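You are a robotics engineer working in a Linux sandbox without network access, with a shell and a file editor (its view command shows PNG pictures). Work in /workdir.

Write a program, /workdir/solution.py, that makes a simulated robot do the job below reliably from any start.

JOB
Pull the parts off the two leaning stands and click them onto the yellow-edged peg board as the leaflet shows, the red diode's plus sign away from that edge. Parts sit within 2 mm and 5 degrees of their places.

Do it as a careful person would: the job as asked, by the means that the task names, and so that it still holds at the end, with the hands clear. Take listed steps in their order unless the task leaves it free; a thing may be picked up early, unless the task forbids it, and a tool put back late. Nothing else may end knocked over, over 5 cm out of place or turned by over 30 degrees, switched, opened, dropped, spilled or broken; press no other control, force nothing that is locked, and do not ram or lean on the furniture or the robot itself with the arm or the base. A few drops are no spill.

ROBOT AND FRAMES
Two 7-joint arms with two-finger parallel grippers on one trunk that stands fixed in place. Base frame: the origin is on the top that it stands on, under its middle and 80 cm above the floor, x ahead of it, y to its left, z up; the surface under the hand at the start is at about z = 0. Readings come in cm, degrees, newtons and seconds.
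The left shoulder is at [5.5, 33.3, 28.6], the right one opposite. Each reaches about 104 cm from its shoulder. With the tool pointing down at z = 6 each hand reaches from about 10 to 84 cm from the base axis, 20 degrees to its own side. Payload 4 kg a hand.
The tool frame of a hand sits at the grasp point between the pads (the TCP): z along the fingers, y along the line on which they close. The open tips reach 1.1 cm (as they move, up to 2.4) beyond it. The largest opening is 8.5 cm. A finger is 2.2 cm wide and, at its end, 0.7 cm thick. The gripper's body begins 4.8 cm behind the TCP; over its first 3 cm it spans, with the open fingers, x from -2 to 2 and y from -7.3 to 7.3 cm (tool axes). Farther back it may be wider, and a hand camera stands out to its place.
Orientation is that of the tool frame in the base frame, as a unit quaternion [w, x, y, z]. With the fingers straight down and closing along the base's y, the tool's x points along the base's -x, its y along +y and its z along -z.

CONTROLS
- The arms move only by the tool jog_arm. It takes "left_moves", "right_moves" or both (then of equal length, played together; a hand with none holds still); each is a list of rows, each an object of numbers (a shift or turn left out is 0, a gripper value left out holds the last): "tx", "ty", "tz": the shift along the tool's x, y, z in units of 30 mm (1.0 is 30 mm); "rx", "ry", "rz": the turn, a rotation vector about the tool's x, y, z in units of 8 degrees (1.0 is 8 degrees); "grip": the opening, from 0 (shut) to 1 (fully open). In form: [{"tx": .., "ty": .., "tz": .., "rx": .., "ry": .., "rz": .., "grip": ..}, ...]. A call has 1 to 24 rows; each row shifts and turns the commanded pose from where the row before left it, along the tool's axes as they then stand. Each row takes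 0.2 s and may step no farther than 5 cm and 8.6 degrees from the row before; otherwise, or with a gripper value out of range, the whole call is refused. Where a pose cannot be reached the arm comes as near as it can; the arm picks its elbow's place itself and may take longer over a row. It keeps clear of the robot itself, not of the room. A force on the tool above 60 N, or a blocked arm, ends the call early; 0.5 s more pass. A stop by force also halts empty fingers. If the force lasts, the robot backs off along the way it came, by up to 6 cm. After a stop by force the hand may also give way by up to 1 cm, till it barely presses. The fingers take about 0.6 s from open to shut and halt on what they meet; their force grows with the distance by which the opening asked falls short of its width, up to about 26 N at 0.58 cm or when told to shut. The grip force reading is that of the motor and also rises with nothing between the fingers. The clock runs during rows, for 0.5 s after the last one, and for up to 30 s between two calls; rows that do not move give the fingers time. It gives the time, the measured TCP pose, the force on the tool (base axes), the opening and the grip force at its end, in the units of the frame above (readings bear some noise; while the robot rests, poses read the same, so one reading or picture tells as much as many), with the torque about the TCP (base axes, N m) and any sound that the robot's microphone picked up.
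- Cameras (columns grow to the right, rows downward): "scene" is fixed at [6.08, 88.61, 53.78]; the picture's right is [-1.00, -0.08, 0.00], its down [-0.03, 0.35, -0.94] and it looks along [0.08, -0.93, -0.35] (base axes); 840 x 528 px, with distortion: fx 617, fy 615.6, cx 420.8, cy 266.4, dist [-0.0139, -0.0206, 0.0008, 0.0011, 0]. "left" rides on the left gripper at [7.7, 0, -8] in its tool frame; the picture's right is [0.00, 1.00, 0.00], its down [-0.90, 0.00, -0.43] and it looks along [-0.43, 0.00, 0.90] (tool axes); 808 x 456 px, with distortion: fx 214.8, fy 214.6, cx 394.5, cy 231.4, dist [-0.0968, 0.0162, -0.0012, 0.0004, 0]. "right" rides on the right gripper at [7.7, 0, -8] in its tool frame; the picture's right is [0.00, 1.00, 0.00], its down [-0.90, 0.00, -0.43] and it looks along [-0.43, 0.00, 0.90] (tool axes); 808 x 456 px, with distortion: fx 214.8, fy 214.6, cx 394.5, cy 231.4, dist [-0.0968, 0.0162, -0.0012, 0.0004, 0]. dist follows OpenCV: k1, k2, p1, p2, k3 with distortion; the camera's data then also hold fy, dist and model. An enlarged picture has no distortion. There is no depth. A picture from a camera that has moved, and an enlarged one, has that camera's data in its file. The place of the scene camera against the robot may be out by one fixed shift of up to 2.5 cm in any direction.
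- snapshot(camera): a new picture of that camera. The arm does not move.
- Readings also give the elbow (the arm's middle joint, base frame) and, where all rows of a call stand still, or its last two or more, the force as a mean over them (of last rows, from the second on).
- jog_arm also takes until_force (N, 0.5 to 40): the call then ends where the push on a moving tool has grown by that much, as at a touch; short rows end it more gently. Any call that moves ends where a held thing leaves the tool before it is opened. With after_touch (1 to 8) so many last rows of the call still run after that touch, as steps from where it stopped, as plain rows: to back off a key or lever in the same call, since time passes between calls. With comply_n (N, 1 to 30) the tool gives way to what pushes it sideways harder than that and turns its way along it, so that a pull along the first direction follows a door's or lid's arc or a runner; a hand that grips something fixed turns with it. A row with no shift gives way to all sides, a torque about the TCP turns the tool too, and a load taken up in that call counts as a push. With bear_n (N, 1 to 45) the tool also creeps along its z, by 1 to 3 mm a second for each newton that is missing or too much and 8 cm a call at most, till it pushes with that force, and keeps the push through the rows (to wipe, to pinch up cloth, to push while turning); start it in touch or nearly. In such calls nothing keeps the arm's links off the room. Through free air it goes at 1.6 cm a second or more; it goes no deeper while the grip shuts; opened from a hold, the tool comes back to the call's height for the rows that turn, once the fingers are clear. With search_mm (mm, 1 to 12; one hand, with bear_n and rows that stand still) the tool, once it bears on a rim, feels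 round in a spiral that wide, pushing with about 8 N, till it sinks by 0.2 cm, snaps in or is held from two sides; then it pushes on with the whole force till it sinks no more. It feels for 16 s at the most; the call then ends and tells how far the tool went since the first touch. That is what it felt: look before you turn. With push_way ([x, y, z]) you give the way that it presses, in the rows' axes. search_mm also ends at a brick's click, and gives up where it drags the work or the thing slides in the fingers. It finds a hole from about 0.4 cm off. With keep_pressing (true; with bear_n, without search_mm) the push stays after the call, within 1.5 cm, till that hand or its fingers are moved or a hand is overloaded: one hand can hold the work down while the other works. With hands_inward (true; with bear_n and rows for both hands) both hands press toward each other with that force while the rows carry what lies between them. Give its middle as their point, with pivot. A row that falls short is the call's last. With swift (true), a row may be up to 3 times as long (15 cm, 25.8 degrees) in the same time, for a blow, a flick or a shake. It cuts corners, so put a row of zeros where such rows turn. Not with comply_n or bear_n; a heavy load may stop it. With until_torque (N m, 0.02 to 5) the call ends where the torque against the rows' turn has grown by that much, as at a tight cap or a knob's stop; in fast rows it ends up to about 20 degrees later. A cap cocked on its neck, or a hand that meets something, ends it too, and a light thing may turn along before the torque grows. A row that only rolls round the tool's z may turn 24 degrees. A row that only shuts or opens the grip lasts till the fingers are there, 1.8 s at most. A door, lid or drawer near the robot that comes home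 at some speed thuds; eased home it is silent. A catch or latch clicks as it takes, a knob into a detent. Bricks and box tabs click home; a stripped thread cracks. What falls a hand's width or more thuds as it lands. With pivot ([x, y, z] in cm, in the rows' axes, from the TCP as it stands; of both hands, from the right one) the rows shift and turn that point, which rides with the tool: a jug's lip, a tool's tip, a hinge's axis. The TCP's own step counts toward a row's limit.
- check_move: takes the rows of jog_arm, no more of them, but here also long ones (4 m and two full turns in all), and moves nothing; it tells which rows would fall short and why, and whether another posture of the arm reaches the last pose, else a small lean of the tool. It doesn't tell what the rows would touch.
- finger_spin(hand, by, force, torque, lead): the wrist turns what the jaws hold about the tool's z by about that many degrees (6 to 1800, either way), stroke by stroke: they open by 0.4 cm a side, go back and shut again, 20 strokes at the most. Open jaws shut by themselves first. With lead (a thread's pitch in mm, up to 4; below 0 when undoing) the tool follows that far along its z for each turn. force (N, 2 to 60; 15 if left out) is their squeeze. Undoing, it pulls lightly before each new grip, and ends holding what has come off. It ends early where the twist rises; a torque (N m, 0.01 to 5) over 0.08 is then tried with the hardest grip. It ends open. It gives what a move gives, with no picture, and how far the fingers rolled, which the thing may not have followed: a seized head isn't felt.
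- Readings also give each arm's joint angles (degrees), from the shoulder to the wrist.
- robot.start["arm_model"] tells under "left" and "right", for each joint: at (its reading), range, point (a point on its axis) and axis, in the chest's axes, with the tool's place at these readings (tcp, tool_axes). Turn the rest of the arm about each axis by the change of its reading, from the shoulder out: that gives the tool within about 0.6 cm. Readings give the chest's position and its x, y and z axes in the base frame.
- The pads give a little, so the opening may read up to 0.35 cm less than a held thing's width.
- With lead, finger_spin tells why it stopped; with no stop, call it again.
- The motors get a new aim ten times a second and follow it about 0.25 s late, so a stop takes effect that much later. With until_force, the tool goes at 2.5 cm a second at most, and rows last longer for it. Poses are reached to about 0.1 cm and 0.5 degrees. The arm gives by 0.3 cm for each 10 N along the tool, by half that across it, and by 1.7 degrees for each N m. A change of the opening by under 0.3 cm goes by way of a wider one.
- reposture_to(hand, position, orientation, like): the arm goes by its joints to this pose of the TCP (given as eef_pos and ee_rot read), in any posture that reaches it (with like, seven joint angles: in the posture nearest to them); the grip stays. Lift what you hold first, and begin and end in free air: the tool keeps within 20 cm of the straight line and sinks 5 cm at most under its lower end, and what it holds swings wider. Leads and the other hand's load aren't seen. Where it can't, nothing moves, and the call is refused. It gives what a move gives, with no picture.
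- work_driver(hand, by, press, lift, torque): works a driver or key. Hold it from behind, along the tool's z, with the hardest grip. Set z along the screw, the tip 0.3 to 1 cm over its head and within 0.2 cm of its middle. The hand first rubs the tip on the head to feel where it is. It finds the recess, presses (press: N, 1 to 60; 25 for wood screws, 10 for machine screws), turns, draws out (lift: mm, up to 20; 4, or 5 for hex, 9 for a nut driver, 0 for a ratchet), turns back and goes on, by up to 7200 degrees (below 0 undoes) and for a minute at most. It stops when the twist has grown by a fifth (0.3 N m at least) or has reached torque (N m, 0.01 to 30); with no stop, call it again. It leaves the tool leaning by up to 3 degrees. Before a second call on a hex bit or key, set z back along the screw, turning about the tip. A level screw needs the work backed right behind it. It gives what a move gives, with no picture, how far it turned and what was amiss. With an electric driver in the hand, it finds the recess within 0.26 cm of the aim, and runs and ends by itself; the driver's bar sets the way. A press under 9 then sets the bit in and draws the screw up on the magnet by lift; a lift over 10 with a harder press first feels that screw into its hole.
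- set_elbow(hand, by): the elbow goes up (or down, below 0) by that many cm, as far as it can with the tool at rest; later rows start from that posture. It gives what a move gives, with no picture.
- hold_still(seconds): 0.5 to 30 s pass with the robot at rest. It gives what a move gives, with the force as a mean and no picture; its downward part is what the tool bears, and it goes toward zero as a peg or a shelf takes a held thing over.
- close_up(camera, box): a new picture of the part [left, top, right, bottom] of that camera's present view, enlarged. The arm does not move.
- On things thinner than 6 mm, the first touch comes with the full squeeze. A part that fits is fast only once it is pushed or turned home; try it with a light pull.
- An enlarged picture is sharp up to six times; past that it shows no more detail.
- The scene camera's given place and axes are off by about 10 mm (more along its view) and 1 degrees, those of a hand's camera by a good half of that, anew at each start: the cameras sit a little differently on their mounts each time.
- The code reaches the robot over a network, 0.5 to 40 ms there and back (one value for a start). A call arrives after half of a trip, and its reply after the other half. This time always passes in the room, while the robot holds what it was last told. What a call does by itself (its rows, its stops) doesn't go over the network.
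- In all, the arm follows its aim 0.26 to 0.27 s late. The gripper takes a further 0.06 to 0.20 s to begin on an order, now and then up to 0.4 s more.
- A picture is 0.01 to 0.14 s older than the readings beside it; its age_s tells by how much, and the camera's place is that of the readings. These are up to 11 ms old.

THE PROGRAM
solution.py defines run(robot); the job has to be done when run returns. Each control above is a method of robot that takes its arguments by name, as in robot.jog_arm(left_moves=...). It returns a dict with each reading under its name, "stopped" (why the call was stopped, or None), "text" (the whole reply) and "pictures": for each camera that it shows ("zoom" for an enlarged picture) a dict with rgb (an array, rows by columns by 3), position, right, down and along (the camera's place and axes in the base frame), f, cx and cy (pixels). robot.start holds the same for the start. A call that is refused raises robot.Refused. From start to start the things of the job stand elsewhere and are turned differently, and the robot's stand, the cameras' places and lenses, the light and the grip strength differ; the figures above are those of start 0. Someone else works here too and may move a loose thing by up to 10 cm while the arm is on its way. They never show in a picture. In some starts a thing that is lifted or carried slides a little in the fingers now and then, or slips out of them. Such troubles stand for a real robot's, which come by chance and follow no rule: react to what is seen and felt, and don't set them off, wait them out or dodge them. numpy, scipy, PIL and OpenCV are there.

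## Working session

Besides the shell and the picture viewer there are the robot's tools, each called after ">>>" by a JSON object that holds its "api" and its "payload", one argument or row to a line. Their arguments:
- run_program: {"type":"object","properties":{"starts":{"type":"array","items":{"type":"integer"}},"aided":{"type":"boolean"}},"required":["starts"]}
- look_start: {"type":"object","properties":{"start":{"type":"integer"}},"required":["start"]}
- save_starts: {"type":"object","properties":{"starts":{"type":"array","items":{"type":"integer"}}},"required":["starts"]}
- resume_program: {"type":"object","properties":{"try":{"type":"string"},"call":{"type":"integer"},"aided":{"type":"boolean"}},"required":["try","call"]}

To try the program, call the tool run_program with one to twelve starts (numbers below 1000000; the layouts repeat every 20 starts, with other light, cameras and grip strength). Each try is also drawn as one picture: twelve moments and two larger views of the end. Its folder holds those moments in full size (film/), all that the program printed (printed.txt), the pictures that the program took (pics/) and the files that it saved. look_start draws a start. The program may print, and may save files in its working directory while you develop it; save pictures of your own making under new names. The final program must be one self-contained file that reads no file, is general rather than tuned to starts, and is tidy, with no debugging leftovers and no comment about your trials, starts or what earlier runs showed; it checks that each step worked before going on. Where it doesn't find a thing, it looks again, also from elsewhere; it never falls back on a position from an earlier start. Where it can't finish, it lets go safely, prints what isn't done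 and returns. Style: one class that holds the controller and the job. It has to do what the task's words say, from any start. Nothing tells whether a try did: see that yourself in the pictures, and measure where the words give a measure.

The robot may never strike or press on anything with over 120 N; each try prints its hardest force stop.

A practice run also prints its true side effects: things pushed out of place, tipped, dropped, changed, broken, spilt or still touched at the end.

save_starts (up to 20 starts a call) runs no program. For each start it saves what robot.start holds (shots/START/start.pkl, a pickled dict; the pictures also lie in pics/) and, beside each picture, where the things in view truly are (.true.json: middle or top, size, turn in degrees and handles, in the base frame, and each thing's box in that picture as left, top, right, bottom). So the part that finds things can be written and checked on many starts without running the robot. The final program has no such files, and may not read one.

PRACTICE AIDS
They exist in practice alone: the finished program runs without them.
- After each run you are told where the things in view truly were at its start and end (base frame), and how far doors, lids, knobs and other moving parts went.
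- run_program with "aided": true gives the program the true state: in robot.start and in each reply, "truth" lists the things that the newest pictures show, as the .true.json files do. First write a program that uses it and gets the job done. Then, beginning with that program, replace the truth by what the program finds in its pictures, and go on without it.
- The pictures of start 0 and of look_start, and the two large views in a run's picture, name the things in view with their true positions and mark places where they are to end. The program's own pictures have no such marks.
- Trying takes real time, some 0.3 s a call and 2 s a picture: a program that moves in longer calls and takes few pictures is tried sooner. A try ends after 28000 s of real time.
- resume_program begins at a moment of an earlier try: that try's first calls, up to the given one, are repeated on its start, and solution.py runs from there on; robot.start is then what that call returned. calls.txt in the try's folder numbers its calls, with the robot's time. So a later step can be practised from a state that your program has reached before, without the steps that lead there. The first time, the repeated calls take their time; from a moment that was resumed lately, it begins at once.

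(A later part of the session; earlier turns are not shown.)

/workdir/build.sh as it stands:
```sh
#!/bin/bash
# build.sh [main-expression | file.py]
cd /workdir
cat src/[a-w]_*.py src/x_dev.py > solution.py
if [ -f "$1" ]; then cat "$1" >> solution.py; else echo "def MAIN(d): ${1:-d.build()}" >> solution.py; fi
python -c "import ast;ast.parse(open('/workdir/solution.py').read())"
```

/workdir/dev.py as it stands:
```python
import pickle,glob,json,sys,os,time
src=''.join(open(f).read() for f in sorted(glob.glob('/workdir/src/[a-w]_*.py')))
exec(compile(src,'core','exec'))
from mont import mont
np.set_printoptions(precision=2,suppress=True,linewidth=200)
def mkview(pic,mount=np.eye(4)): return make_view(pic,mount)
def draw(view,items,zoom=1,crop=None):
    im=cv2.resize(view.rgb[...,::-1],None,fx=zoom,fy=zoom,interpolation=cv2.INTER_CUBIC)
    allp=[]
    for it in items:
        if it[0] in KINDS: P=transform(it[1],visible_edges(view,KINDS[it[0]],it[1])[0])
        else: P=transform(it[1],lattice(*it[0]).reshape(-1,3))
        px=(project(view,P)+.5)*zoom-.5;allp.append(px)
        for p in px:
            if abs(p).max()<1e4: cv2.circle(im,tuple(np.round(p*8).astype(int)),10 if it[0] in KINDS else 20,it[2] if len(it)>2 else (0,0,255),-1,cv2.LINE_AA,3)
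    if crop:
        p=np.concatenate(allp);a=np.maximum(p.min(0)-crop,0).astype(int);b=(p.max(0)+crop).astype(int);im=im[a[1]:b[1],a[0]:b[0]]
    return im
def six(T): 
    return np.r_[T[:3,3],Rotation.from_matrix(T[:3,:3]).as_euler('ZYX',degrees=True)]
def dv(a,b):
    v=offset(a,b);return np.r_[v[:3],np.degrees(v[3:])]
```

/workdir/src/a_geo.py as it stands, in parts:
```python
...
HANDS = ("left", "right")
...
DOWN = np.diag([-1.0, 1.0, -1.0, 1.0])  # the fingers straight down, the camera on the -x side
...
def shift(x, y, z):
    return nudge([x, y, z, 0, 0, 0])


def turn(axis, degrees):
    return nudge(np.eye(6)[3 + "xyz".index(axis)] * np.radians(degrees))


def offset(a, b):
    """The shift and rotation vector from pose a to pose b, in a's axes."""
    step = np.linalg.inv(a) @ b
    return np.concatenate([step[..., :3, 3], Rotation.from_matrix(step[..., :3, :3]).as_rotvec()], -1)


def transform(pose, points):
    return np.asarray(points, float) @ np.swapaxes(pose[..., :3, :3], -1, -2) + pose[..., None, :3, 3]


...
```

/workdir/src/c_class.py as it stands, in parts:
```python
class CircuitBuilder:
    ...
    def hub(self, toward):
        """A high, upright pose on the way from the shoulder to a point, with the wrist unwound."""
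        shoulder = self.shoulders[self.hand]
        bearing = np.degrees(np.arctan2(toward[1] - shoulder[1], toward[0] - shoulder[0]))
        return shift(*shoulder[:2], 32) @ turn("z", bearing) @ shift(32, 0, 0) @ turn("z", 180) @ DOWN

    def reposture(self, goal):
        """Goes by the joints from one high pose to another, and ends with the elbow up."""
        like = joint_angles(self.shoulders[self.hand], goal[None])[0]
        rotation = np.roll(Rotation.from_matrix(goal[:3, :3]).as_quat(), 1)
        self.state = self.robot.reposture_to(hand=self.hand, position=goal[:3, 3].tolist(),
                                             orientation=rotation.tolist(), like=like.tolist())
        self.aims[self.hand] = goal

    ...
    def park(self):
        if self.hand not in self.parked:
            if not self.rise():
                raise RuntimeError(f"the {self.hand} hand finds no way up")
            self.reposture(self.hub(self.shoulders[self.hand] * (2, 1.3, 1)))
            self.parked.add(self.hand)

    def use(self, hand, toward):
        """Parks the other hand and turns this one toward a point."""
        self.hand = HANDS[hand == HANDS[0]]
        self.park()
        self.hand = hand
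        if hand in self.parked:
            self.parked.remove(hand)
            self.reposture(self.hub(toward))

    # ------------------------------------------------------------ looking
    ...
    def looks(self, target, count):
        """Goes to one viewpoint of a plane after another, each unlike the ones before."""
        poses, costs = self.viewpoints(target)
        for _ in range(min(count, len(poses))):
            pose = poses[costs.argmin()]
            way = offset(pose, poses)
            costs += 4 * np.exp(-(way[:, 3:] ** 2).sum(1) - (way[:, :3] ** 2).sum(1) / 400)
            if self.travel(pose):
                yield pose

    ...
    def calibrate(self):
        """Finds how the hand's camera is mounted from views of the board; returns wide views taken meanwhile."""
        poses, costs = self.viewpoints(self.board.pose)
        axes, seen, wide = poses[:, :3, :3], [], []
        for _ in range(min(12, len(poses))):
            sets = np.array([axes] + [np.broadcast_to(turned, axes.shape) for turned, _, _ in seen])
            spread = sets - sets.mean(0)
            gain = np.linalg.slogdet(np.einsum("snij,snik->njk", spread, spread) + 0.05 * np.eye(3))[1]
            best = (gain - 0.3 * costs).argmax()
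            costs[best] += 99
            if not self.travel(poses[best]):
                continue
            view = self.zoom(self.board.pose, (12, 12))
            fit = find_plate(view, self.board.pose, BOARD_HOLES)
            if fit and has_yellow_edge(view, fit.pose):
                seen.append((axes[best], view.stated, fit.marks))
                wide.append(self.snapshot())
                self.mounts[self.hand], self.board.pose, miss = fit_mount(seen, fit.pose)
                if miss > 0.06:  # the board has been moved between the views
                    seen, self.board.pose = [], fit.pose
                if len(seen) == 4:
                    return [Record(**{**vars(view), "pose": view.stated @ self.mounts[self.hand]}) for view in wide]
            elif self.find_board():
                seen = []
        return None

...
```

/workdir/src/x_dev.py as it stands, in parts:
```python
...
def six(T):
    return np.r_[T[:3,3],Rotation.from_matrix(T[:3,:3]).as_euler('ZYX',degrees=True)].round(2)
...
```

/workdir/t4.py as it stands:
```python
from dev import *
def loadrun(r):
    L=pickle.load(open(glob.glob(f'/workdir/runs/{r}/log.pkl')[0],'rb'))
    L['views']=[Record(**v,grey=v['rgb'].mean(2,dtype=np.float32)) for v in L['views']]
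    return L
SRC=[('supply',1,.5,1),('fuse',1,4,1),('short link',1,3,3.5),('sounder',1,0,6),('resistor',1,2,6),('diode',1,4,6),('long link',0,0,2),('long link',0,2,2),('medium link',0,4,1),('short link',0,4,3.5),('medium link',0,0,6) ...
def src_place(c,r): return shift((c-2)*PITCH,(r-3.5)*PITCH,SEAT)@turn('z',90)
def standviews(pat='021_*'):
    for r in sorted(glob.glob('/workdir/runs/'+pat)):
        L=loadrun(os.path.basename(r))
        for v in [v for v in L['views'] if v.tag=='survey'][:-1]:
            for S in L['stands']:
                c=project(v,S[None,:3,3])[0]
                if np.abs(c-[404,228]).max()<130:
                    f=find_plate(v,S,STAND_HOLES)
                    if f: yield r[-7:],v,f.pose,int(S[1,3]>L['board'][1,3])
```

```bash
cd /workdir && grep -h "follow" runs/024_start20/log.txt | cut -c1-170 | head -40
```

```text
[7 13 l] follow travel [  37.58   13.18   23.18 -120.82   -0.75 -179.72] [166 -20 124 107  17  62  73] [ 0.03 -0.    0.06]
[15 13 l] follow travel [ 29.85  -0.1   23.38  59.18   0.75 179.72] False False
[19 20 l] follow rise [ 33.09  15.99  32.   -32.13   0.   180.  ] [149  -2 118 103   2  76   1] [ 0.1   0.02 -0.01]
[26 26 l] follow travel [ 29.85  -0.1   23.38  59.18   0.75 179.72] False False
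[32 26 l] follow travel [ 29.85  -0.1   23.38  59.18   0.75 179.72] False False
[39 33 l] follow travel [ 29.85  -0.1   23.38  59.18   0.75 179.72] False False
[45 33 l] follow travel [ 29.85  -0.1   23.38  59.18   0.75 179.72] False False
[52 40 l] follow travel [ 29.85  -0.1   23.38  59.18   0.75 179.72] False False
[58 40 l] follow travel [ 29.85  -0.1   23.38  59.18   0.75 179.72] False False
[65 47 l] follow travel [ 29.85  -0.1   23.38  59.18   0.75 179.72] False False
[71 47 l] follow travel [ 29.85  -0.1   23.38  59.18   0.75 179.72] False False
[78 54 l] follow travel [ 29.85  -0.1   23.38  59.18   0.75 179.72] False False
[84 54 l] follow travel [ 29.85  -0.1   23.38  59.18   0.75 179.72] False False
[91 61 l] follow travel [ 29.85  -0.1   23.38  59.18   0.75 179.72] False False
[97 61 l] follow travel [ 29.85  -0.1   23.38  59.18   0.75 179.72] False False
[104 68 l] follow travel [ 29.85  -0.1   23.38  59.18   0.75 179.72] False False
[110 68 l] follow travel [ 29.85  -0.1   23.38  59.18   0.75 179.72] False False
[117 75 l] follow travel [ 29.85  -0.1   23.38  59.18   0.75 179.72] False False
[121 82 l] follow travel [  34.11    4.06   24.48   59.61   15.23 -176.31] [ 172  -26  124  100    6   64 -107] [-0.06 -0.09  0.02]
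[129 82 l] follow travel [ 32.98  -1.67  23.19 175.37  20.62 158.64] False False
[132 90 l] follow rise [ 28.27  10.04  32.   -45.86   0.   180.  ] [141  -4  93 104   4  76  -3] [0.01 0.01 0.01]
[137 102 l] follow travel [ 32.98  -1.67  23.19 175.37  20.62 158.64] [ 62  30 -12  90  33  78  95] [-0.03  0.01  0.  ]
[143 110 l] follow travel [  23.04    6.47   22.02  -31.26   -4.12 -166.24] [ 79  10  10 115  14  61 -46] [-0.11 -0.05  0.04]
[149 122 l] follow travel [  26.83   24.77   31.38 -178.9    27.45  169.96] [ 86 -21  14 128  35  78  94] [ 0.02 -0.07  0.11]
[155 128 l] follow travel [  21.6   -11.5    30.01 -143.77   32.22 -158.66] [98 22  5 92 38 72 43] [ 0.03 -0.08 -0.06]
[159 132 l] follow travel [  19.24   -9.16   30.05 -145.71   31.92 -158.4 ] [100  19   4  98  39  72  40] [-0.11  0.07  0.06]
[165 143 l] follow travel [ 15.84  17.68  28.74 144.87  25.91 147.51] [101  -1 -10 128  29  84  86] [0.02 0.05 0.21]
[172 163 r] follow travel [ 30.    -0.09  23.13  59.3   -0.01 179.96] [ 53  18  -2 100   1  63   5] [ 0.04 -0.13 -0.09]
[178 171 r] follow travel [  33.9     8.38   24.38  -90.69   14.99 -179.96] [  69   22   26   96  -24   56 -124] [ 0.04 -0.06  0.02]
[185 181 r] follow travel [  48.23   -0.27   18.24  115.87  -14.45 -153.46] [ 26  58 -12  44  -7 104  85] [-0.    0.05 -0.01]
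[191 188 r] follow travel [ 23.25   6.8   21.86  29.79  -3.87 165.46] [ 88  27  18  91   6  70 -44] [-0.12  0.03  0.12]
[198 199 r] follow travel [ 19.57  31.14  14.57  -2.9    4.02 179.56] [ 81  57  15  45 -17  81 -72] [ 0.09 -0.01 -0.04]
[201 203 r] follow close_in [  16.52   31.35    7.65   -3.57    4.6  -179.7 ] [ 85  60  16  53 -20  71 -73] [-0.15 -0.04 -0.04]
[213 221 r] follow travel [ 17.5    3.28   5.74  90.    42.   180.  ] [78 58 -2 76  9 87  7] [ 0.08  0.03 -0.01]
[216 223 r] follow close_in [ 17.54   1.16   3.66  88.68  40.65 178.99] [77 57 -2 83  9 80  6] [-0.03 -0.03  0.02]
[225 240 r] follow travel [ 18.41   0.61   7.22  -0.    12.   180.  ] [ 68  32  11 117 -25  41 -39] [-0.02 -0.01 -0.14]
[228 242 r] follow close_in [ 17.49   0.83   2.85  -0.43  11.45 179.93] [ 68  38   8 119 -28  32 -37] [-0.02  0.1   0.12]
[239 259 r] follow travel [  28.4    12.85    9.28  -91.42   11.93 -179.91] [  71   36   15  103  -26   35 -130] [-0.09  0.02  0.04]
[242 262 r] follow close_in [ 28.46  13.78   4.92 -91.45  11.86 179.91] [  69   41   12  103  -29   29 -127] [0.04 0.   0.02]
[249 271 r] follow travel [  28.36   12.94    8.63  -91.33   12.84 -179.5 ] [  70   36   14  105  -28   31 -128] [-0.03 -0.07 -0.12]
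```

```bash
cd /workdir && cat > t11.py <<'EOF'
from t4 import *
for r in ('025_start20','025_start21','025_start23','025_start33'):
    L=loadrun(r)
    T=[v for v in L['views'] if v.tag=='tour']
    print(r,len(T),[v.n for v in T])
    ims=[v.rgb[...,::-1] for v in T[-4:]]
    cv2.imwrite('v/%s.png'%r,np.vstack([np.hstack(ims[:2]),np.hstack(ims[2:4])]))
print(T[-1].truth)
EOF
python t11.py | cut -c1-1500
```

```text
025_start20 28 [240, 246, 251, 256, 293, 299, 305, 310, 344, 350, 356, 361, 385, 391, 397, 402, 424, 430, 436, 441, 476, 482, 487, 492, 515, 521, 527, 532]
025_start21 28 [98, 104, 109, 115, 143, 149, 154, 160, 182, 188, 193, 199, 233, 239, 244, 250, 274, 280, 285, 291, 316, 322, 327, 333, 356, 362, 367, 372]
025_start23 28 [89, 95, 100, 106, 135, 141, 146, 152, 175, 181, 186, 192, 215, 221, 226, 232, 257, 263, 268, 274, 300, 306, 311, 317, 341, 347, 352, 358]
025_start33 28 [126, 131, 137, 142, 177, 183, 188, 192, 227, 233, 239, 244, 266, 272, 278, 283, 308, 314, 319, 324, 358, 364, 370, 375, 397, 403, 409, 414]
[{'name': 'yellow-edged peg board', 'centre': [31.2, 8.0, 0.8], 'size': [20.4, 21.1, 1.5], 'yaw': -84.0, 'tilt': 0, 'foot_top_z': [0.0, 1.5]}, {'name': 'supply block', 'centre': [27.3, 14.6, 2.8], 'size': [4.7, 7.7, 2.6], 'yaw': -84.0, 'tilt': 0, 'foot_top_z': [1.5, 4.1]}, {'name': 'fuse card', 'centre': [14.5, 8.2, 0.5], 'size': [7.7, 2.1, 1.0], 'yaw': -5.0, 'tilt': 160, 'foot_top_z': [-0.3, 1.4]}, {'name': 'sounder card', 'centre': [35.7, 17.3, 2.0], 'size': [7.7, 2.1, 1.1], 'yaw': 6.0, 'tilt': 16, 'foot_top_z': [1.2, 2.8]}, {'name': 'resistor card', 'centre': [40.1, 28.5, 13.5], 'size': [7.7, 2.1, 1.2], 'yaw': -2.0, 'tilt': 38, 'foot_top_z': [10.7, 16.3]}, {'name': 'long link', 'centre': [34.0, -7.2, 6.5], 'size': [12.6, 1.4, 1.0], 'yaw': -2.0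, 'tilt': 38, 'foot_top_z': [2.3, 10.8]}, {'name': 'medium link', 'centre': [42.8, -7.5, 13.4], 'size': [7.0, 1.4, 1.0], 'yaw': -2.0, 'tilt': 38, 'foot_top_z': [10.9, 16.0]}, {'name': 'diode card', 'centre': [33.1, 4.4, 2.0], 'size': [7.7, 2.1, 1.1], 'yaw': -152.0, 'tilt': 4, 'foot_top_z': [1.2, 2.7]}, {'name': 'long link', 'centre': [37.2, 0.9, 1.7], 'size': [12.6, 1.4, 1.0], 'yaw': 49.0, 'tilt': 0, 'foot_top_z': [1.2, 2.2]}, {'name': 'medium link', 'centre': [42.6, -13.1, 13.4], 'size': [7.0, 1.4, 1.0], 'yaw': -2.0, 'tilt': 38, 'foot_top_z': [10.9, 16.0]}, {'name': 'medium link', 'centre': [36.1, -0.9, 2.4], 'size': [7.0, 1.4, 1.0], 'yaw': -154.0, 'tilt': 146, 'foot_top_z': [0.9, 3.9]}, {'name': 'medium link', 'centre': [42.5, -18.7
```

View /workdir/v/025_start21.png

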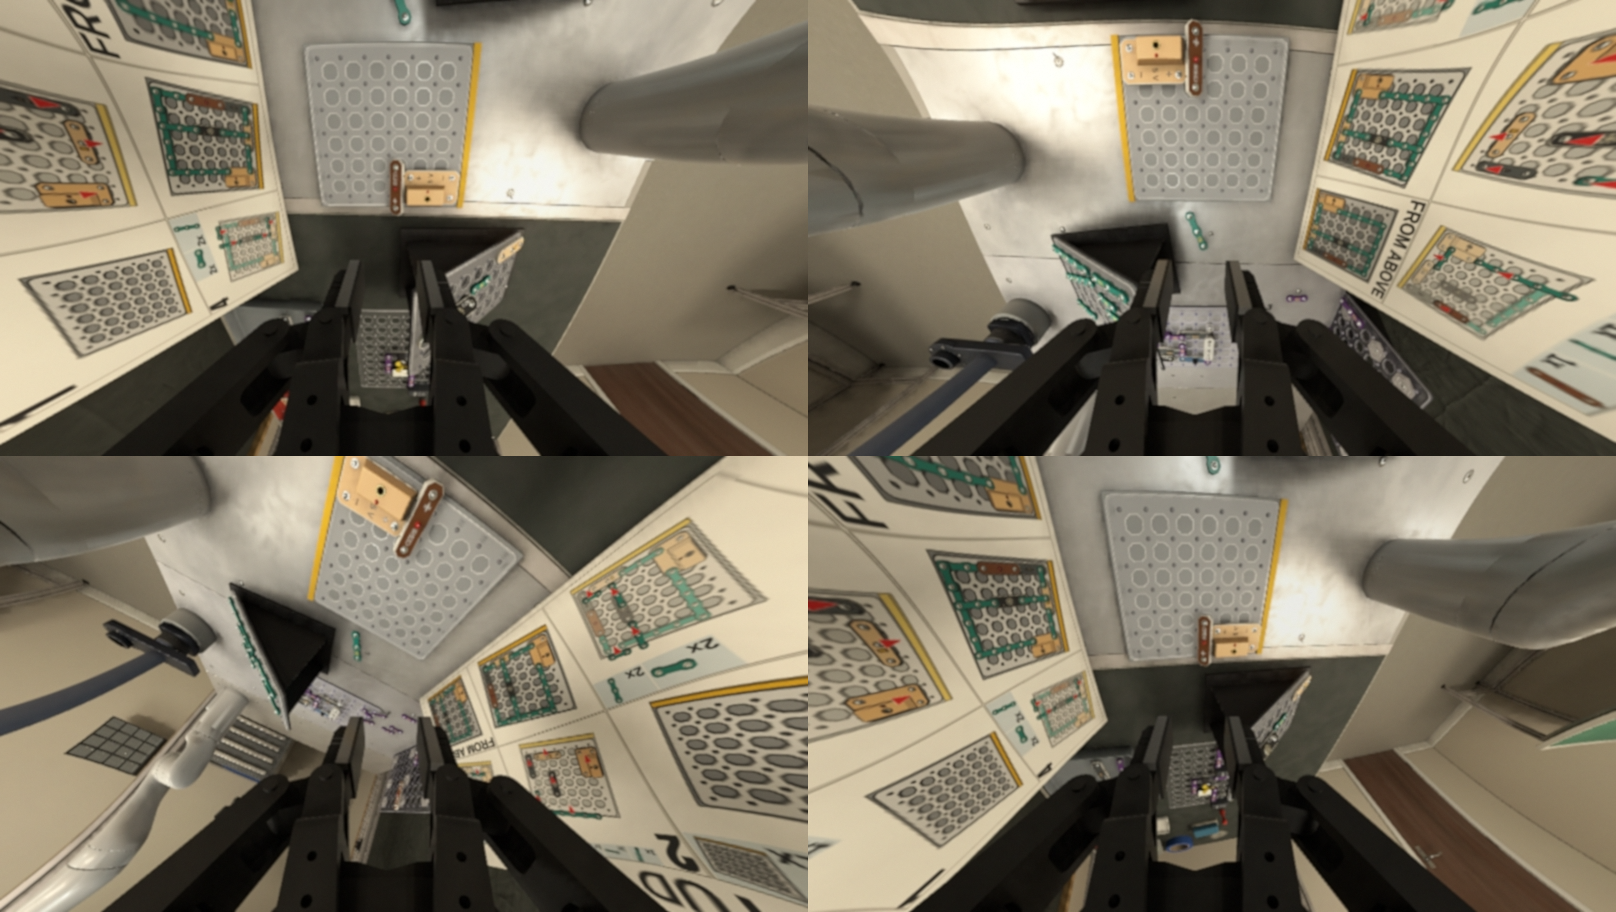

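```bash
cd /workdir && cat > t11.py <<'EOF'
from t4 import *
for r in ('025_start20','025_start21','025_start23','025_start33'):
    L=loadrun(r)
    T=[v for v in L['views'] if v.tag=='tour']
    print(r,six(L['board']),[six(s)[:2] for s in L['stands']])
    first={}
    for v in T[:4]:
        for t in v.truth: first[(t['name'],tuple(t['centre']))]=1
    seen=set()
    for k in range(0,28,4):
      for v in T[k:k+4]:
        for t in v.truth:
            key=(t['name'],tuple(np.round(t['centre'])))
            if key not in seen and (t['name'].split()[-1] in('card','link','block')) and not (t['tilt']==38 and (t['name'],tuple(t['centre'])) in first):
                seen.add(key);print('  ',k//4,t['name'],t['centre'],t['yaw'],t['tilt'],t['foot_top_z'])
print(set(t['name'] for v in T for t in v.truth))
EOF
python t11.py | cut -c1-600; grep -h "drop" runs/025_*/log.txt | cut -c1-100
```

```text
025_start20 [ 33.83   6.61   1.07 -91.08  -0.01   0.08] [array([23.55, 26.74]), array([ 27.33, -13.42])]
   0 fuse card [17.0, 6.4, 0.5] -6.0 160 [-0.3, 1.4]
   1 supply block [17.4, 3.6, 1.9] -3.0 9 [0.0, 3.8]
   2 sounder card [29.5, 5.7, 1.7] 2.0 169 [0.7, 2.6]
   3 long link [29.2, -0.7, 1.9] 45.0 4 [1.0, 2.8]
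   4 medium link [38.7, -7.9, 0.5] 108.0 150 [-0.3, 1.3]
   4 medium link [21.3, -18.7, 4.8] -2.0 38 [2.3, 7.4]
   5 diode card [29.9, 11.9, 2.0] -63.0 5 [1.2, 2.7]
   6 short link [28.8, -15.1, 10.5] 88.0 38 [9.7, 11.4]
025_start21 [ 36.53  36.57   1.04 -88.98  -0.02  -0.09] [array([24.52, 57.04]), array([22.57, 14.37])]
   1 supply block [30.9, 43.5, 2.6] -90.0 0 [1.3, 3.9]
   2 sounder card [28.2, 55.5, 12.9] 1.0 51 [9.7, 16.1]
   2 resistor card [29.7, 57.1, 13.5] 1.0 38 [10.7, 16.3]
   2 diode card [29.9, 51.5, 13.5] 1.0 38 [10.7, 16.3]
   3 long link [19.3, 16.5, 7.2] 30.0 38 [2.9, 11.4]
   4 long link [18.2, 19.5, 6.5] 7.0 38 [2.3, 10.8]
   4 medium link [36.1, 21.3, 0.5] 113.0 0 [0.0, 1.0]
   5 supply block [30.9, 43.4, 2.6] -89.0 0 [1.3, 3.9]
   5 diode card [35.6, 43.6, 2.2] -89.0 34 [1.2, 3.3]
   6 short link [25.2, 16.4, 11.4] 7.0 40 [9.6, 13.1]
025_start23 [ 31.57  32.18   1.09 -95.94  -0.11   0.03] [array([33.34, 53.95]), array([33.43,  9.78])]
   1 supply block [27.4, 38.9, 2.8] -108.0 0 [1.5, 4.1]
   2 sounder card [35.7, 36.8, 1.7] -80.0 180 [1.2, 2.3]
   3 long link [34.9, 22.7, 1.7] 102.0 1 [1.1, 2.4]
   4 medium link [28.1, 3.5, 4.8] 6.0 38 [2.3, 7.4]
   4 medium link [30.9, 15.9, 1.4] -3.0 0 [0.9, 1.9]
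   5 fuse card [27.3, 48.5, 4.8] -2.0 38 [2.1, 7.6]
   5 diode card [32.8, 31.1, 1.9] 175.0 10 [1.2, 2.6]
   5 short link [32.9, 51.2, 9.1] -2.0 38 [7.4, 10.8]
   6 medium link [38.5, 10.2, 13.4] 6.0 38 [10.9, 16.0]
   6 short link [40.1, 18.8, 0.5] -9.0 150 [-0.3, 1.3]
025_start33 [ 31.56   8.03   1.11 -84.3   -0.02   0.07] [array([35.03, 28.75]), array([ 37.45, -12.86])]
   0 fuse card [14.5, 8.2, 0.5] -5.0 160 [-0.3, 1.4]
   1 supply block [27.3, 14.6, 2.8] -84.0 0 [1.5, 4.1]
   2 sounder card [35.7, 17.3, 2.0] 6.0 16 [1.2, 2.8]
   3 long link [34.0, -7.2, 6.5] -2.0 38 [2.3, 10.8]
   3 long link [37.3, 1.0, 1.7] 48.0 0 [1.2, 2.2]
   3 medium link [31.4, -18.4, 4.8] -2.0 38 [2.3, 7.4]
   4 medium link [36.1, -0.9, 2.4] -155.0 146 [0.9, 4.0]
   4 short link [36.9, -18.5, 9.1] -2.0 38 [7.4, 10.8]
   5 resistor card [40.1, 28.5, 13.5] -2.0 38 [10.7, 16.3]
   5 diode card [33.1, 4.4, 2.0] -152.0 4 [1.2, 2.7]
   6 short link [34.1, -5.3, 1.0] -111.0 158 [-0.3, 2.3]
{'leaflet', 'sounder card', 'long link', 'diode card', 'medium link', 'resistor card', 'fuse card', 'module stand', 'link stand', 'yellow-edged peg board', 'short link', 'supply block'}
[281 353 r] drop supply [17.36  3.5   5.25 89.76  0.02  0.17]
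[332 445 r] drop sounder [ 29.21   9.79   8.27  -4.84 -14.5   -0.67]
[378 522 l] drop long link [ 32.09  -0.97  10.57  31.47 -17.06 -11.1 ]
[416 586 l] drop medium link [ 38.2   -5.88  17.77 142.5   10.63  -9.95]
[464 671 r] drop diode [ 30.16  10.91  11.56 -77.71  -3.57  10.01]
[508 753 l] drop short link [ 30.34 -15.23  14.27  65.62 -11.86 -26.47]
[136 282 l] drop supply [30.75 43.54  7.53  0.97  0.24  0.08]
[175 340 l] drop sounder [ 31.51  51.79  18.22   6.71 -26.36  -2.99]
[221 416 r] drop long link [ 23.81  20.51  19.04 -15.46 -33.61   9.02]
[267 500 l] drop medium link [ 36.81  20.21  15.36 118.74   5.65 -13.76]
[308 564 l] drop diode [ 32.87  42.6   16.52 -72.07  -8.76  31.55]
[349 631 l] drop short link [ 30.25  16.79  18.8   38.93 -21.79 -12.97]
[127 211 l] drop supply [27.67 39.59  7.44 -5.98  0.18 -0.18]
[168 277 l] drop sounder [ 34.2   40.52  12.95 -12.91 -15.05   2.99]
[208 344 l] drop long link [ 35.47  23.22  14.75 167.15  15.28  -5.1 ]
[249 412 l] drop medium link [ 36.76  18.39  16.81 155.88   4.8   -2.35]
[292 490 l] drop diode [  32.22   30.75   14.52 -169.68    9.29    6.63]
[334 559 l] drop short link [  37.57   17.39   17.34 -159.39   10.47    2.73]
[165 269 r] drop supply [27.23 14.7   7.24  5.69  0.05 -0.31]
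[215 358 r] drop sounder [ 34.37  14.39   9.89   8.1  -16.74  -3.05]
[259 429 l] drop long link [ 37.68   2.1    8.36  59.82  -6.57 -12.12]
[301 503 l] drop medium link [ 36.96  -1.65  12.97 160.36   0.69  -5.59]
[346 578 r] drop diode [  32.64    3.78    6.26 -161.56    2.13    1.16]
[390 656 l] drop short link [39.58 -4.86 14.37 25.37 -8.79 -4.34]
```

```bash
cd /workdir && python - <<'EOF'
import re
s=open('src/c_class.py').read()
s=s.replace('''@ turn("z", bearing) @ shift(32, 0, 0) @ turn("z", 180) @ DOWN''','''@ turn("z", bearing) @ shift(41, 0, 0) @ turn("z", 180) @ DOWN''')
s=s.replace('''        self.hand = HANDS[hand == HANDS[0]]
        self.park()
        self.hand = hand
        if hand in self.parked:
            self.parked.remove(hand)
            self.reposture(self.hub(toward))
''','''        if hand != self.hand or hand in self.parked:
            self.park()
            self.hand = hand
            self.parked.discard(hand)
            self.reposture(self.hub(toward))
''')
s=s.replace('''            costs[best] += 99
''','''            costs += 20 * kinship(poses[best], poses) ** 8
''')
s=s.replace('''            way = offset(pose, poses)
            costs += 4 * np.exp(-(way[:, 3:] ** 2).sum(1) - (way[:, :3] ** 2).sum(1) / 400)
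''','''            costs += 4 * kinship(pose, poses)
''')
open('src/c_class.py','w').write(s)
s=open('src/a_geo.py').read()
s=s.replace('''def transform(pose, points):''','''def kinship(pose, poses):
    """From 1 for the same pose down to 0 for a much different one."""
    way = offset(pose, poses)
    return np.exp(-(way[:, 3:] ** 2).sum(1) - (way[:, :3] ** 2).sum(1) / 400)


def transform(pose, points):''')
open('src/a_geo.py','w').write(s)
EOF
./build.sh
```

```text
(no output)
```

>>> {"api": "run_program", "payload": {
  "starts": [29,31,32,34,35,36,38,27]
}}

```text
start 29: the program ran to its end; ended at 979 s after 608 calls; force stops 0; side effects: none; picture: runs/026_start29/film.png
truly, at the start (base frame, cm): yellow-edged peg board middle [32.7, 6.0, 0.8], turned -87.0 degrees; supply block middle [16.7, 30.7, 5.4], turned -92.0 degrees; fuse card middle [16.8, 20.8, 4.8], turned -2.0 degrees; sounder card middle [28.2, 31.6, 13.5], turned -2.0 degrees; resistor card middle [28.0, 26.0, 13.5], turned -2.0 degrees; long link middle [24.7, -8.8, 6.5], turned -5.0 degrees; medium link middle [33.5, -9.5, 13.4], turned -5.0 degrees; diode card middle [27.8, 20.4, 13.5], turned -2.0 degrees; long link middle [24.2, -14.3, 6.5], turned -5.0 degrees; medium link middle [33.0, -15.1, 13.4], turned -5.0 degrees; medium link middle [21.6, -19.7, 4.8], turned -5.0 degrees; medium link middle [32.5, -20.7, 13.4], turned -5.0 degrees; short link middle [22.4, 23.4, 9.1], turned -2.0 degrees; short link middle [27.0, -20.2, 9.1], turned -5.0 degrees; three-stud link middle [52.5, 43.0, 0.9], turned -93.0 degrees; fan middle [33.5, 50.6, 4.0], turned to -0.0 degrees (shut 0.0, open 360.0)
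truly, at the end (base frame, cm): yellow-edged peg board middle [32.8, 6.0, 0.8], turned -87.0 degrees; supply block middle [27.1, 12.7, 2.5], turned -87.0 degrees; fuse card middle [24.9, 2.7, 1.7], turned -87.0 degrees; sounder card middle [33.3, 3.2, 1.8], turned 3.0 degrees; resistor card middle [28.0, -2.7, 1.8], turned 3.0 degrees; long link middle [35.6, 11.8, 2.4], turned -177.0 degrees; medium link middle [38.8, 3.6, 2.4], turned -177.0 degrees; diode card middle [33.6, -2.4, 2.5], turned -177.0 degrees; long link middle [41.5, 6.5, 1.7], turned 93.0 degrees; medium link middle [27.7, 2.9, 2.4], turned -177.0 degrees; medium link middle [24.5, 8.3, 2.4], turned 93.0 degrees; medium link middle [39.2, -2.0, 1.7], turned -177.0 degrees; short link middle [25.1, -1.5, 2.4], turned 94.0 degrees; short link middle [41.9, -0.5, 2.4], turned -87.0 degrees; battery block middle [27.9, 63.2, 1.6], turned -90.0 degrees; fan switch module middle [25.1, 59.0, 1.6], turned -90.0 degrees
truly, parts that move: fan turns from 0 (shut) to 360 (open) degrees: -0 at the start, -0 to -0 on the way, -0 at the end; fan switch slides from 0 (shut) to 6 (open) mm: 0 at the start, 0 to 0 on the way, 0 at the end

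start 31: the program ran to its end; ended at 962 s after 577 calls; force stops 0; side effects: none; picture: runs/026_start31/film.png
truly, at the start (base frame, cm): yellow-edged peg board middle [29.0, 29.1, 0.8], turned -91.0 degrees; supply block middle [24.3, 57.9, 5.4], turned -98.0 degrees; fuse card middle [23.5, 48.2, 4.8], turned -8.0 degrees; sounder card middle [35.9, 57.8, 13.5], turned -8.0 degrees; resistor card middle [35.1, 52.3, 13.5], turned -8.0 degrees; long link middle [21.0, 14.4, 6.5], turned 4.0 degrees; medium link middle [29.8, 15.0, 13.4], turned 4.0 degrees; diode card middle [34.4, 46.7, 13.5], turned -8.0 degrees; long link middle [21.4, 8.8, 6.5], turned 4.0 degrees; medium link middle [30.2, 9.4, 13.4], turned 4.0 degrees; medium link middle [19.6, 3.1, 4.8], turned 4.0 degrees; medium link middle [30.6, 3.8, 13.4], turned 4.0 degrees; short link middle [29.3, 50.2, 9.1], turned -8.0 degrees; short link middle [25.1, 3.4, 9.1], turned 4.0 degrees; link stand middle [25.1, 9.0, 7.8], turned -86.0 degrees; power lead middle [30.5, 0.0, 1.0]
truly, at the end (base frame, cm): yellow-edged peg board middle [29.1, 29.1, 0.8], turned -91.0 degrees; supply block middle [23.9, 36.2, 2.5], turned -91.0 degrees; fuse card middle [21.0, 26.4, 1.7], turned -91.0 degrees; sounder card middle [29.4, 26.3, 1.8], turned -1.0 degrees; resistor card middle [23.7, 20.8, 1.8], turned -1.0 degrees; long link middle [37.8, 28.9, 1.7], turned -91.0 degrees; medium link middle [34.9, 20.6, 1.7], turned -1.0 degrees; diode card middle [29.3, 20.7, 2.5], turned 179.0 degrees; long link middle [32.3, 34.6, 2.4], turned 179.0 degrees; medium link middle [21.1, 32.0, 2.4], turned -91.0 degrees; medium link middle [23.8, 26.4, 2.4], turned -1.0 degrees; medium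 link middle [35.0, 26.2, 2.4], turned 179.0 degrees; short link middle [20.9, 22.2, 2.4], turned -91.0 degrees; short link middle [37.7, 21.9, 2.4], turned -91.0 degrees; fan middle [28.5, 75.6, 4.0], turned to -0.0 degrees (shut 0.0, open 360.0); three-stud link middle [25.7, 67.2, 1.6], turned -90.0 degrees
truly, parts that move: fan turns from 0 (shut) to 360 (open) degrees: -0 at the start, -0 to -0 on the way, -0 at the end; slide switch slides from 0 (shut) to 6 (open) mm: 0 at the start, 0 to 0 on the way, 0 at the end

start 32: the program ran to its end; ended at 422 s after 266 calls; force stops 0; side effects: none; picture: runs/026_start32/film.png
truly, at the start (base frame, cm): yellow-edged peg board middle [35.8, 9.4, 0.8], turned -91.0 degrees; supply block middle [16.3, 33.3, 5.4], turned -89.0 degrees; fuse card middle [16.9, 23.5, 4.8], turned 1.0 degrees; sounder card middle [27.7, 34.9, 13.5], turned 1.0 degrees; resistor card middle [27.8, 29.3, 13.5], turned 1.0 degrees; long link middle [23.5, -10.4, 6.5], turned 8.0 degrees; medium link middle [32.3, -9.1, 13.4], turned 8.0 degrees; diode card middle [27.9, 23.7, 13.5], turned 1.0 degrees; long link middle [24.3, -15.9, 6.5], turned 8.0 degrees; medium link middle [33.1, -14.6, 13.4], turned 8.0 degrees; medium link middle [22.9, -21.8, 4.8], turned 8.0 degrees; medium link middle [33.8, -20.2, 13.4], turned 8.0 degrees; short link middle [22.4, 26.4, 9.1], turned 1.0 degrees; short link middle [28.4, -21.0, 9.1], turned 8.0 degrees; link stand middle [28.0, -15.4, 7.8], turned -82.0 degrees; module stand middle [22.7, 29.2, 7.8], turned -89.0 degrees
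truly, at the end (base frame, cm): yellow-edged peg board middle [35.8, 9.4, 0.8], turned -91.0 degrees; supply block middle [30.8, 16.5, 2.5], turned -92.0 degrees; fuse card middle [27.7, 6.8, 1.7], turned -91.0 degrees; sounder card middle [36.1, 6.6, 1.8], turned -2.0 degrees; resistor card middle [30.4, 1.1, 1.8], turned -1.0 degrees; long link middle [44.6, 9.2, 1.8], turned 88.0 degrees; medium link middle [32.3, -9.1, 13.4], turned 8.0 degrees; diode card middle [27.9, 23.7, 13.5], turned 1.0 degrees; long link middle [24.3, -15.9, 6.5], turned 8.0 degrees; medium link middle [33.1, -14.6, 13.4], turned 8.0 degrees; medium link middle [22.9, -21.7, 4.8], turned 8.0 degrees; medium link middle [33.8, -20.2, 13.4], turned 8.0 degrees; short link middle [22.4, 26.4, 9.1], turned 1.0 degrees; short link middle [28.4, -21.0, 9.1], turned 8.0 degrees; leaflet middle [61.1, 5.3, 13.3], turned -83.0 degrees; link stand middle [28.0, -15.4, 7.8], turned -82.0 degrees
truly, parts that move: fan switch slides from 0 (shut) to 6 (open) mm: 0 at the start, 0 to 0 on the way, 0 at the end
   def MAIN(d): d.build()
                 ~~~~~~~^^
  File "solution.py", line 1152, in build
    self.do_step(step)
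    ~~~~~~~~~~~~^^^^^^
  File "solution.py", line 1134, in do_step
    self.recover()
    ~~~~~~~~~~~~^^
  File "solution.py", line 1126, in recover
    self.search(part)
    ~~~~~~~~~~~^^^^^^
  File "solution.py", line 1207, in search
    raise KeyboardInterrupt
KeyboardInterrupt

start 34: the program ran to its end; ended at 970 s after 573 calls; force stops 0; side effects: none; picture: runs/026_start34/film.png
truly, at the start (base frame, cm): yellow-edged peg board middle [30.9, 30.8, 0.8], turned -90.0 degrees; supply block middle [21.2, 56.3, 5.4], turned -90.0 degrees; fuse card middle [21.6, 46.5, 4.8], turned 0.0 degrees; sounder card middle [32.7, 57.6, 13.5], turned 0.0 degrees; resistor card middle [32.6, 52.0, 13.5], turned 0.0 degrees; long link middle [26.9, 16.9, 6.5], turned -6.0 degrees; medium link middle [35.6, 16.0, 13.4], turned -6.0 degrees; diode card middle [32.6, 46.4, 13.5], turned 0.0 degrees; long link middle [26.3, 11.4, 6.5], turned -6.0 degrees; medium link middle [35.0, 10.4, 13.4], turned -6.0 degrees; medium link middle [23.5, 6.0, 4.8], turned -6.0 degrees; medium link middle [34.5, 4.9, 13.4], turned -6.0 degrees; short link middle [27.1, 49.2, 9.1], turned 0.0 degrees; short link middle [29.0, 5.4, 9.1], turned -6.0 degrees; red diode module middle [59.3, -11.4, 15.3], turned 180.0 degrees; link stand middle [29.9, 11.0, 7.8], turned -96.0 degrees
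truly, at the end (base frame, cm): yellow-edged peg board middle [30.9, 30.7, 0.8], turned -90.0 degrees; supply block middle [25.6, 37.7, 2.5], turned -90.0 degrees; fuse card middle [22.8, 27.9, 1.7], turned -90.0 degrees; sounder card middle [31.2, 27.9, 1.8], turned 0.0 degrees; resistor card middle [25.6, 22.3, 1.8], turned 0.0 degrees; long link middle [34.0, 36.3, 2.4], turned -180.0 degrees; medium link middle [22.8, 33.5, 2.4], turned -90.0 degrees; diode card middle [31.2, 22.3, 2.5], turned -180.0 degrees; long link middle [39.6, 30.7, 1.7], turned -90.0 degrees; medium link middle [36.8, 22.3, 1.7], turned -1.0 degrees; medium link middle [36.8, 27.9, 2.4], turned 180.0 degrees; medium link middle [25.6, 27.9, 2.4], turned 180.0 degrees; short link middle [22.8, 23.7, 2.4], turned -90.0 degrees; short link middle [39.6, 23.7, 2.4], turned -90.0 degrees; fan middle [28.5, 75.6, 4.0], turned to -0.0 degrees (shut 0.0, open 360.0); three-stud link middle [25.7, 67.2, 1.6], turned -90.0 degrees
truly, parts that move: fan turns from 0 (shut) to 360 (open) degrees: -0 at the start, -0 to -0 on the way, -0 at the end

start 35: the program ran to its end; ended at 1099 s after 666 calls; force stops 0; side effects: none; picture: runs/026_start35/film.png
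truly, at the start (base frame, cm): yellow-edged peg board middle [22.5, 31.3, 0.8], turned -90.0 degrees; supply block middle [19.6, 55.7, 5.4], turned -95.0 degrees; fuse card middle [19.2, 45.9, 4.8], turned -5.0 degrees; sounder card middle [31.2, 56.1, 13.5], turned -5.0 degrees; resistor card middle [30.7, 50.5, 13.5], turned -5.0 degrees; long link middle [26.1, 15.1, 6.5], turned 8.0 degrees; medium link middle [34.8, 16.3, 13.4], turned 8.0 degrees; diode card middle [30.2, 44.9, 13.5], turned -5.0 degrees; long link middle [26.9, 9.5, 6.5], turned 8.0 degrees; medium link middle [35.6, 10.7, 13.4], turned 8.0 degrees; medium link middle [25.5, 3.7, 4.8], turned 8.0 degrees; medium link middle [36.4, 5.2, 13.4], turned 8.0 degrees; short link middle [25.0, 48.2, 9.1], turned -5.0 degrees; short link middle [30.9, 4.4, 9.1], turned 8.0 degrees; leaflet middle [52.6, 31.3, 13.3], turned -90.0 degrees; module stand middle [25.6, 51.0, 7.8], turned -95.0 degrees
truly, at the end (base frame, cm): yellow-edged peg board middle [22.6, 31.4, 0.8], turned -90.0 degrees; supply block middle [17.3, 38.4, 2.5], turned -90.0 degrees; fuse card middle [14.5, 28.6, 1.7], turned -90.0 degrees; sounder card middle [22.9, 28.6, 1.8], turned 0.0 degrees; resistor card middle [17.3, 23.0, 1.8], turned 0.0 degrees; long link middle [31.3, 31.4, 1.7], turned -90.0 degrees; medium link middle [28.5, 23.0, 1.7], turned 180.0 degrees; diode card middle [22.9, 23.0, 2.5], turned -180.0 degrees; long link middle [25.7, 37.0, 2.4], turned 180.0 degrees; medium link middle [28.5, 28.6, 2.4], turned -180.0 degrees; medium link middle [14.5, 34.2, 2.4], turned -89.0 degrees; medium link middle [17.3, 28.6, 2.4], turned 180.0 degrees; short link middle [14.5, 24.4, 2.4], turned -90.0 degrees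; short link middle [31.3, 24.4, 2.4], turned -90.0 degrees; fan middle [23.5, 75.6, 4.0], turned to -0.0 degrees (shut 0.0, open 360.0); three-stud link middle [20.7, 67.2, 1.6], turned -90.0 degrees
truly, parts that move: fan turns from 0 (shut) to 360 (open) degrees: -0 at the start, -0 to -0 on the way, -0 at the end

start 36: the program ran to its end; ended at 883 s after 595 calls; force stops 0; side effects: none; picture: runs/026_start36/film.png
truly, at the start (base frame, cm): yellow-edged peg board middle [34.7, 7.4, 0.8], turned -92.0 degrees; supply block middle [21.8, 33.3, 5.4], turned -94.0 degrees; fuse card middle [21.7, 23.5, 4.8], turned -4.0 degrees; sounder card middle [33.4, 34.0, 13.5], turned -4.0 degrees; resistor card middle [33.0, 28.4, 13.5], turned -4.0 degrees; long link middle [34.0, -8.2, 6.5], turned 0.0 degrees; medium link middle [42.8, -8.2, 13.4], turned 0.0 degrees; diode card middle [32.7, 22.8, 13.5], turned -4.0 degrees; long link middle [34.0, -13.8, 6.5], turned 0.0 degrees; medium link middle [42.8, -13.8, 13.4], turned 0.0 degrees; medium link middle [31.8, -19.4, 4.8], turned 0.0 degrees; medium link middle [42.8, -19.4, 13.4], turned 0.0 degrees; short link middle [27.4, 25.9, 9.1], turned -4.0 degrees; short link middle [37.3, -19.4, 9.1], turned 0.0 degrees; three-stud link middle [52.5, 43.0, 0.9], turned -93.0 degrees; fan middle [33.5, 50.6, 4.0], turned to -0.0 degrees (shut 0.0, open 360.0)
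truly, at the end (base frame, cm): yellow-edged peg board middle [34.8, 7.4, 0.8], turned -92.0 degrees; supply block middle [29.7, 14.5, 2.5], turned -92.0 degrees; fuse card middle [26.6, 4.8, 1.7], turned -92.0 degrees; sounder card middle [35.0, 4.6, 1.8], turned -2.0 degrees; resistor card middle [29.2, -0.8, 1.8], turned -2.0 degrees; long link middle [43.5, 7.1, 1.7], turned -92.0 degrees; medium link middle [40.4, -1.2, 1.7], turned -2.0 degrees; diode card middle [34.8, -1.0, 2.5], turned 179.0 degrees; long link middle [38.0, 12.9, 2.4], turned 179.0 degrees; medium link middle [26.8, 10.4, 2.4], turned -92.0 degrees; medium link middle [40.6, 4.4, 2.4], turned 178.0 degrees; medium link middle [29.4, 4.7, 2.4], turned 178.0 degrees; short link middle [26.5, 0.6, 2.4], turned 89.0 degrees; short link middle [43.3, 0.1, 2.4], turned -92.0 degrees; battery block middle [27.9, 63.2, 1.6], turned -90.0 degrees; fan switch module middle [25.1, 59.0, 1.6], turned -90.0 degrees
truly, parts that move: fan turns from 0 (shut) to 360 (open) degrees: -0 at the start, -0 to -0 on the way, -0 at the end; fan switch slides from 0 (shut) to 6 (open) mm: 0 at the start, 0 to 0 on the way, 0 at the end

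start 38: the program ran to its end; ended at 806 s after 510 calls; force stops 0; side effects: none; picture: runs/026_start38/film.png
truly, at the start (base frame, cm): yellow-edged peg board middle [32.1, 5.4, 0.8], turned -93.0 degrees; supply block middle [24.4, 31.8, 5.4], turned -97.0 degrees; fuse card middle [23.7, 22.1, 4.8], turned -7.0 degrees; sounder card middle [35.9, 31.8, 13.5], turned -7.0 degrees; resistor card middle [35.2, 26.3, 13.5], turned -7.0 degrees; long link middle [27.4, -9.5, 6.5], turned 5.0 degrees; medium link middle [36.1, -8.8, 13.4], turned 5.0 degrees; diode card middle [34.6, 20.7, 13.5], turned -7.0 degrees; long link middle [27.8, -15.1, 6.5], turned 5.0 degrees; medium link middle [36.6, -14.4, 13.4], turned 5.0 degrees; medium link middle [26.1, -20.8, 4.8], turned 5.0 degrees; medium link middle [37.1, -19.9, 13.4], turned 5.0 degrees; short link middle [29.5, 24.2, 9.1], turned -7.0 degrees; short link middle [31.6, -20.4, 9.1], turned 5.0 degrees; link stand middle [31.5, -14.8, 7.8], turned -85.0 degrees; leaflet middle [61.4, 10.8, 13.3], turned -87.0 degrees
truly, at the end (base frame, cm): yellow-edged peg board middle [32.2, 5.3, 0.8], turned -92.0 degrees; supply block middle [27.2, 12.5, 2.5], turned -93.0 degrees; fuse card middle [24.0, 2.8, 1.7], turned -92.0 degrees; sounder card middle [32.4, 2.5, 1.8], turned -2.0 degrees; resistor card middle [26.6, -2.9, 1.8], turned -2.0 degrees; long link middle [35.5, 10.8, 2.4], turned 178.0 degrees; medium link middle [37.8, -3.3, 1.7], turned 177.0 degrees; diode card middle [32.2, -3.1, 2.5], turned 178.0 degrees; long link middle [40.9, 4.9, 1.7], turned 88.0 degrees; medium link middle [24.2, 8.4, 2.4], turned 88.0 degrees; medium link middle [26.8, 2.7, 2.4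], turned 178.0 degrees; medium link middle [38.0, 2.3, 2.4], turned 178.0 degrees; short link middle [23.8, -1.4, 2.4], turned -92.0 degrees; short link middle [40.6, -2.1, 2.4], turned 87.0 degrees; battery block middle [27.9, 63.2, 1.6], turned -90.0 degrees; fan switch module middle [25.1, 59.0, 1.6], turned -90.0 degrees
truly, parts that move: fan switch slides from 0 (shut) to 6 (open) mm: 0 at the start, 0 to 0 on the way, 0 at the end

start 27: the program ran to its end; ended at 892 s after 563 calls; force stops 0; side effects: none; picture: runs/026_start27/film.png
truly, at the start (base frame, cm): yellow-edged peg board middle [27.8, 6.7, 0.8], turned -8.0 degrees; supply block middle [26.9, 33.6, 5.4], turned -92.0 degrees; fuse card middle [27.1, 23.8, 4.8], turned -2.0 degrees; sounder card middle [38.5, 34.6, 13.5], turned -2.0 degrees; resistor card middle [38.3, 29.0, 13.5], turned -2.0 degrees; long link middle [24.7, -8.9, 6.5], turned -3.0 degrees; medium link middle [33.5, -9.5, 13.4], turned -3.0 degrees; diode card middle [38.1, 23.4, 13.5], turned -2.0 degrees; long link middle [24.4, -14.5, 6.5], turned -3.0 degrees; medium link middle [33.2, -15.0, 13.4], turned -3.0 degrees; medium link middle [21.8, -20.0, 4.8], turned -3.0 degrees; medium link middle [32.8, -20.6, 13.4], turned -3.0 degrees; short link middle [32.7, 26.4, 9.1], turned -2.0 degrees; short link middle [27.3, -20.3, 9.1], turned -3.0 degrees; link stand middle [28.0, -14.7, 7.8], turned -93.0 degrees; three-stud link middle [52.5, 43.0, 0.9], turned -93.0 degrees
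truly, at the end (base frame, cm): yellow-edged peg board middle [27.7, 6.7, 0.8], turned -8.0 degrees; supply block middle [20.1, 2.4, 2.5], turned -8.0 degrees; fuse card middle [29.4, -1.7, 1.7], turned -8.0 degrees; sounder card middle [30.6, 6.6, 1.8], turned 82.0 degrees; resistor card middle [35.3, 0.3, 1.8], turned 82.0 degrees; long link middle [29.0, 15.3, 1.7], turned 172.0 degrees; medium link middle [36.9, 11.4, 1.7], turned -98.0 degrees; diode card middle [36.1, 5.8, 2.5], turned -98.0 degrees; long link middle [22.6, 10.5, 2.4], turned 82.0 degrees; medium link middle [31.4, 12.1, 2.4], turned 82.0 degrees; medium link middle [23.8, -0.9, 2.4], turned 172.0 degrees; medium link middle [29.8, 1.1, 2.4], turned 82.0 degrees; short link middle [33.5, -2.3, 2.4], turned 171.0 degrees; short link middle [35.9, 14.3, 2.4], turned 172.0 degrees; fan switch middle [25.1, 59.3, 2.4], slid to 0.0 (shut 0.0, open 0.6); battery block middle [27.9, 63.2, 1.6], turned -90.0 degrees
truly, parts that move: fan turns from 0 (shut) to 360 (open) degrees: -0 at the start, -0 to -0 on the way, -0 at the end; fan switch slides from 0 (shut) to 6 (open) mm: 0 at the start, 0 to 0 on the way, 0 at the end
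```

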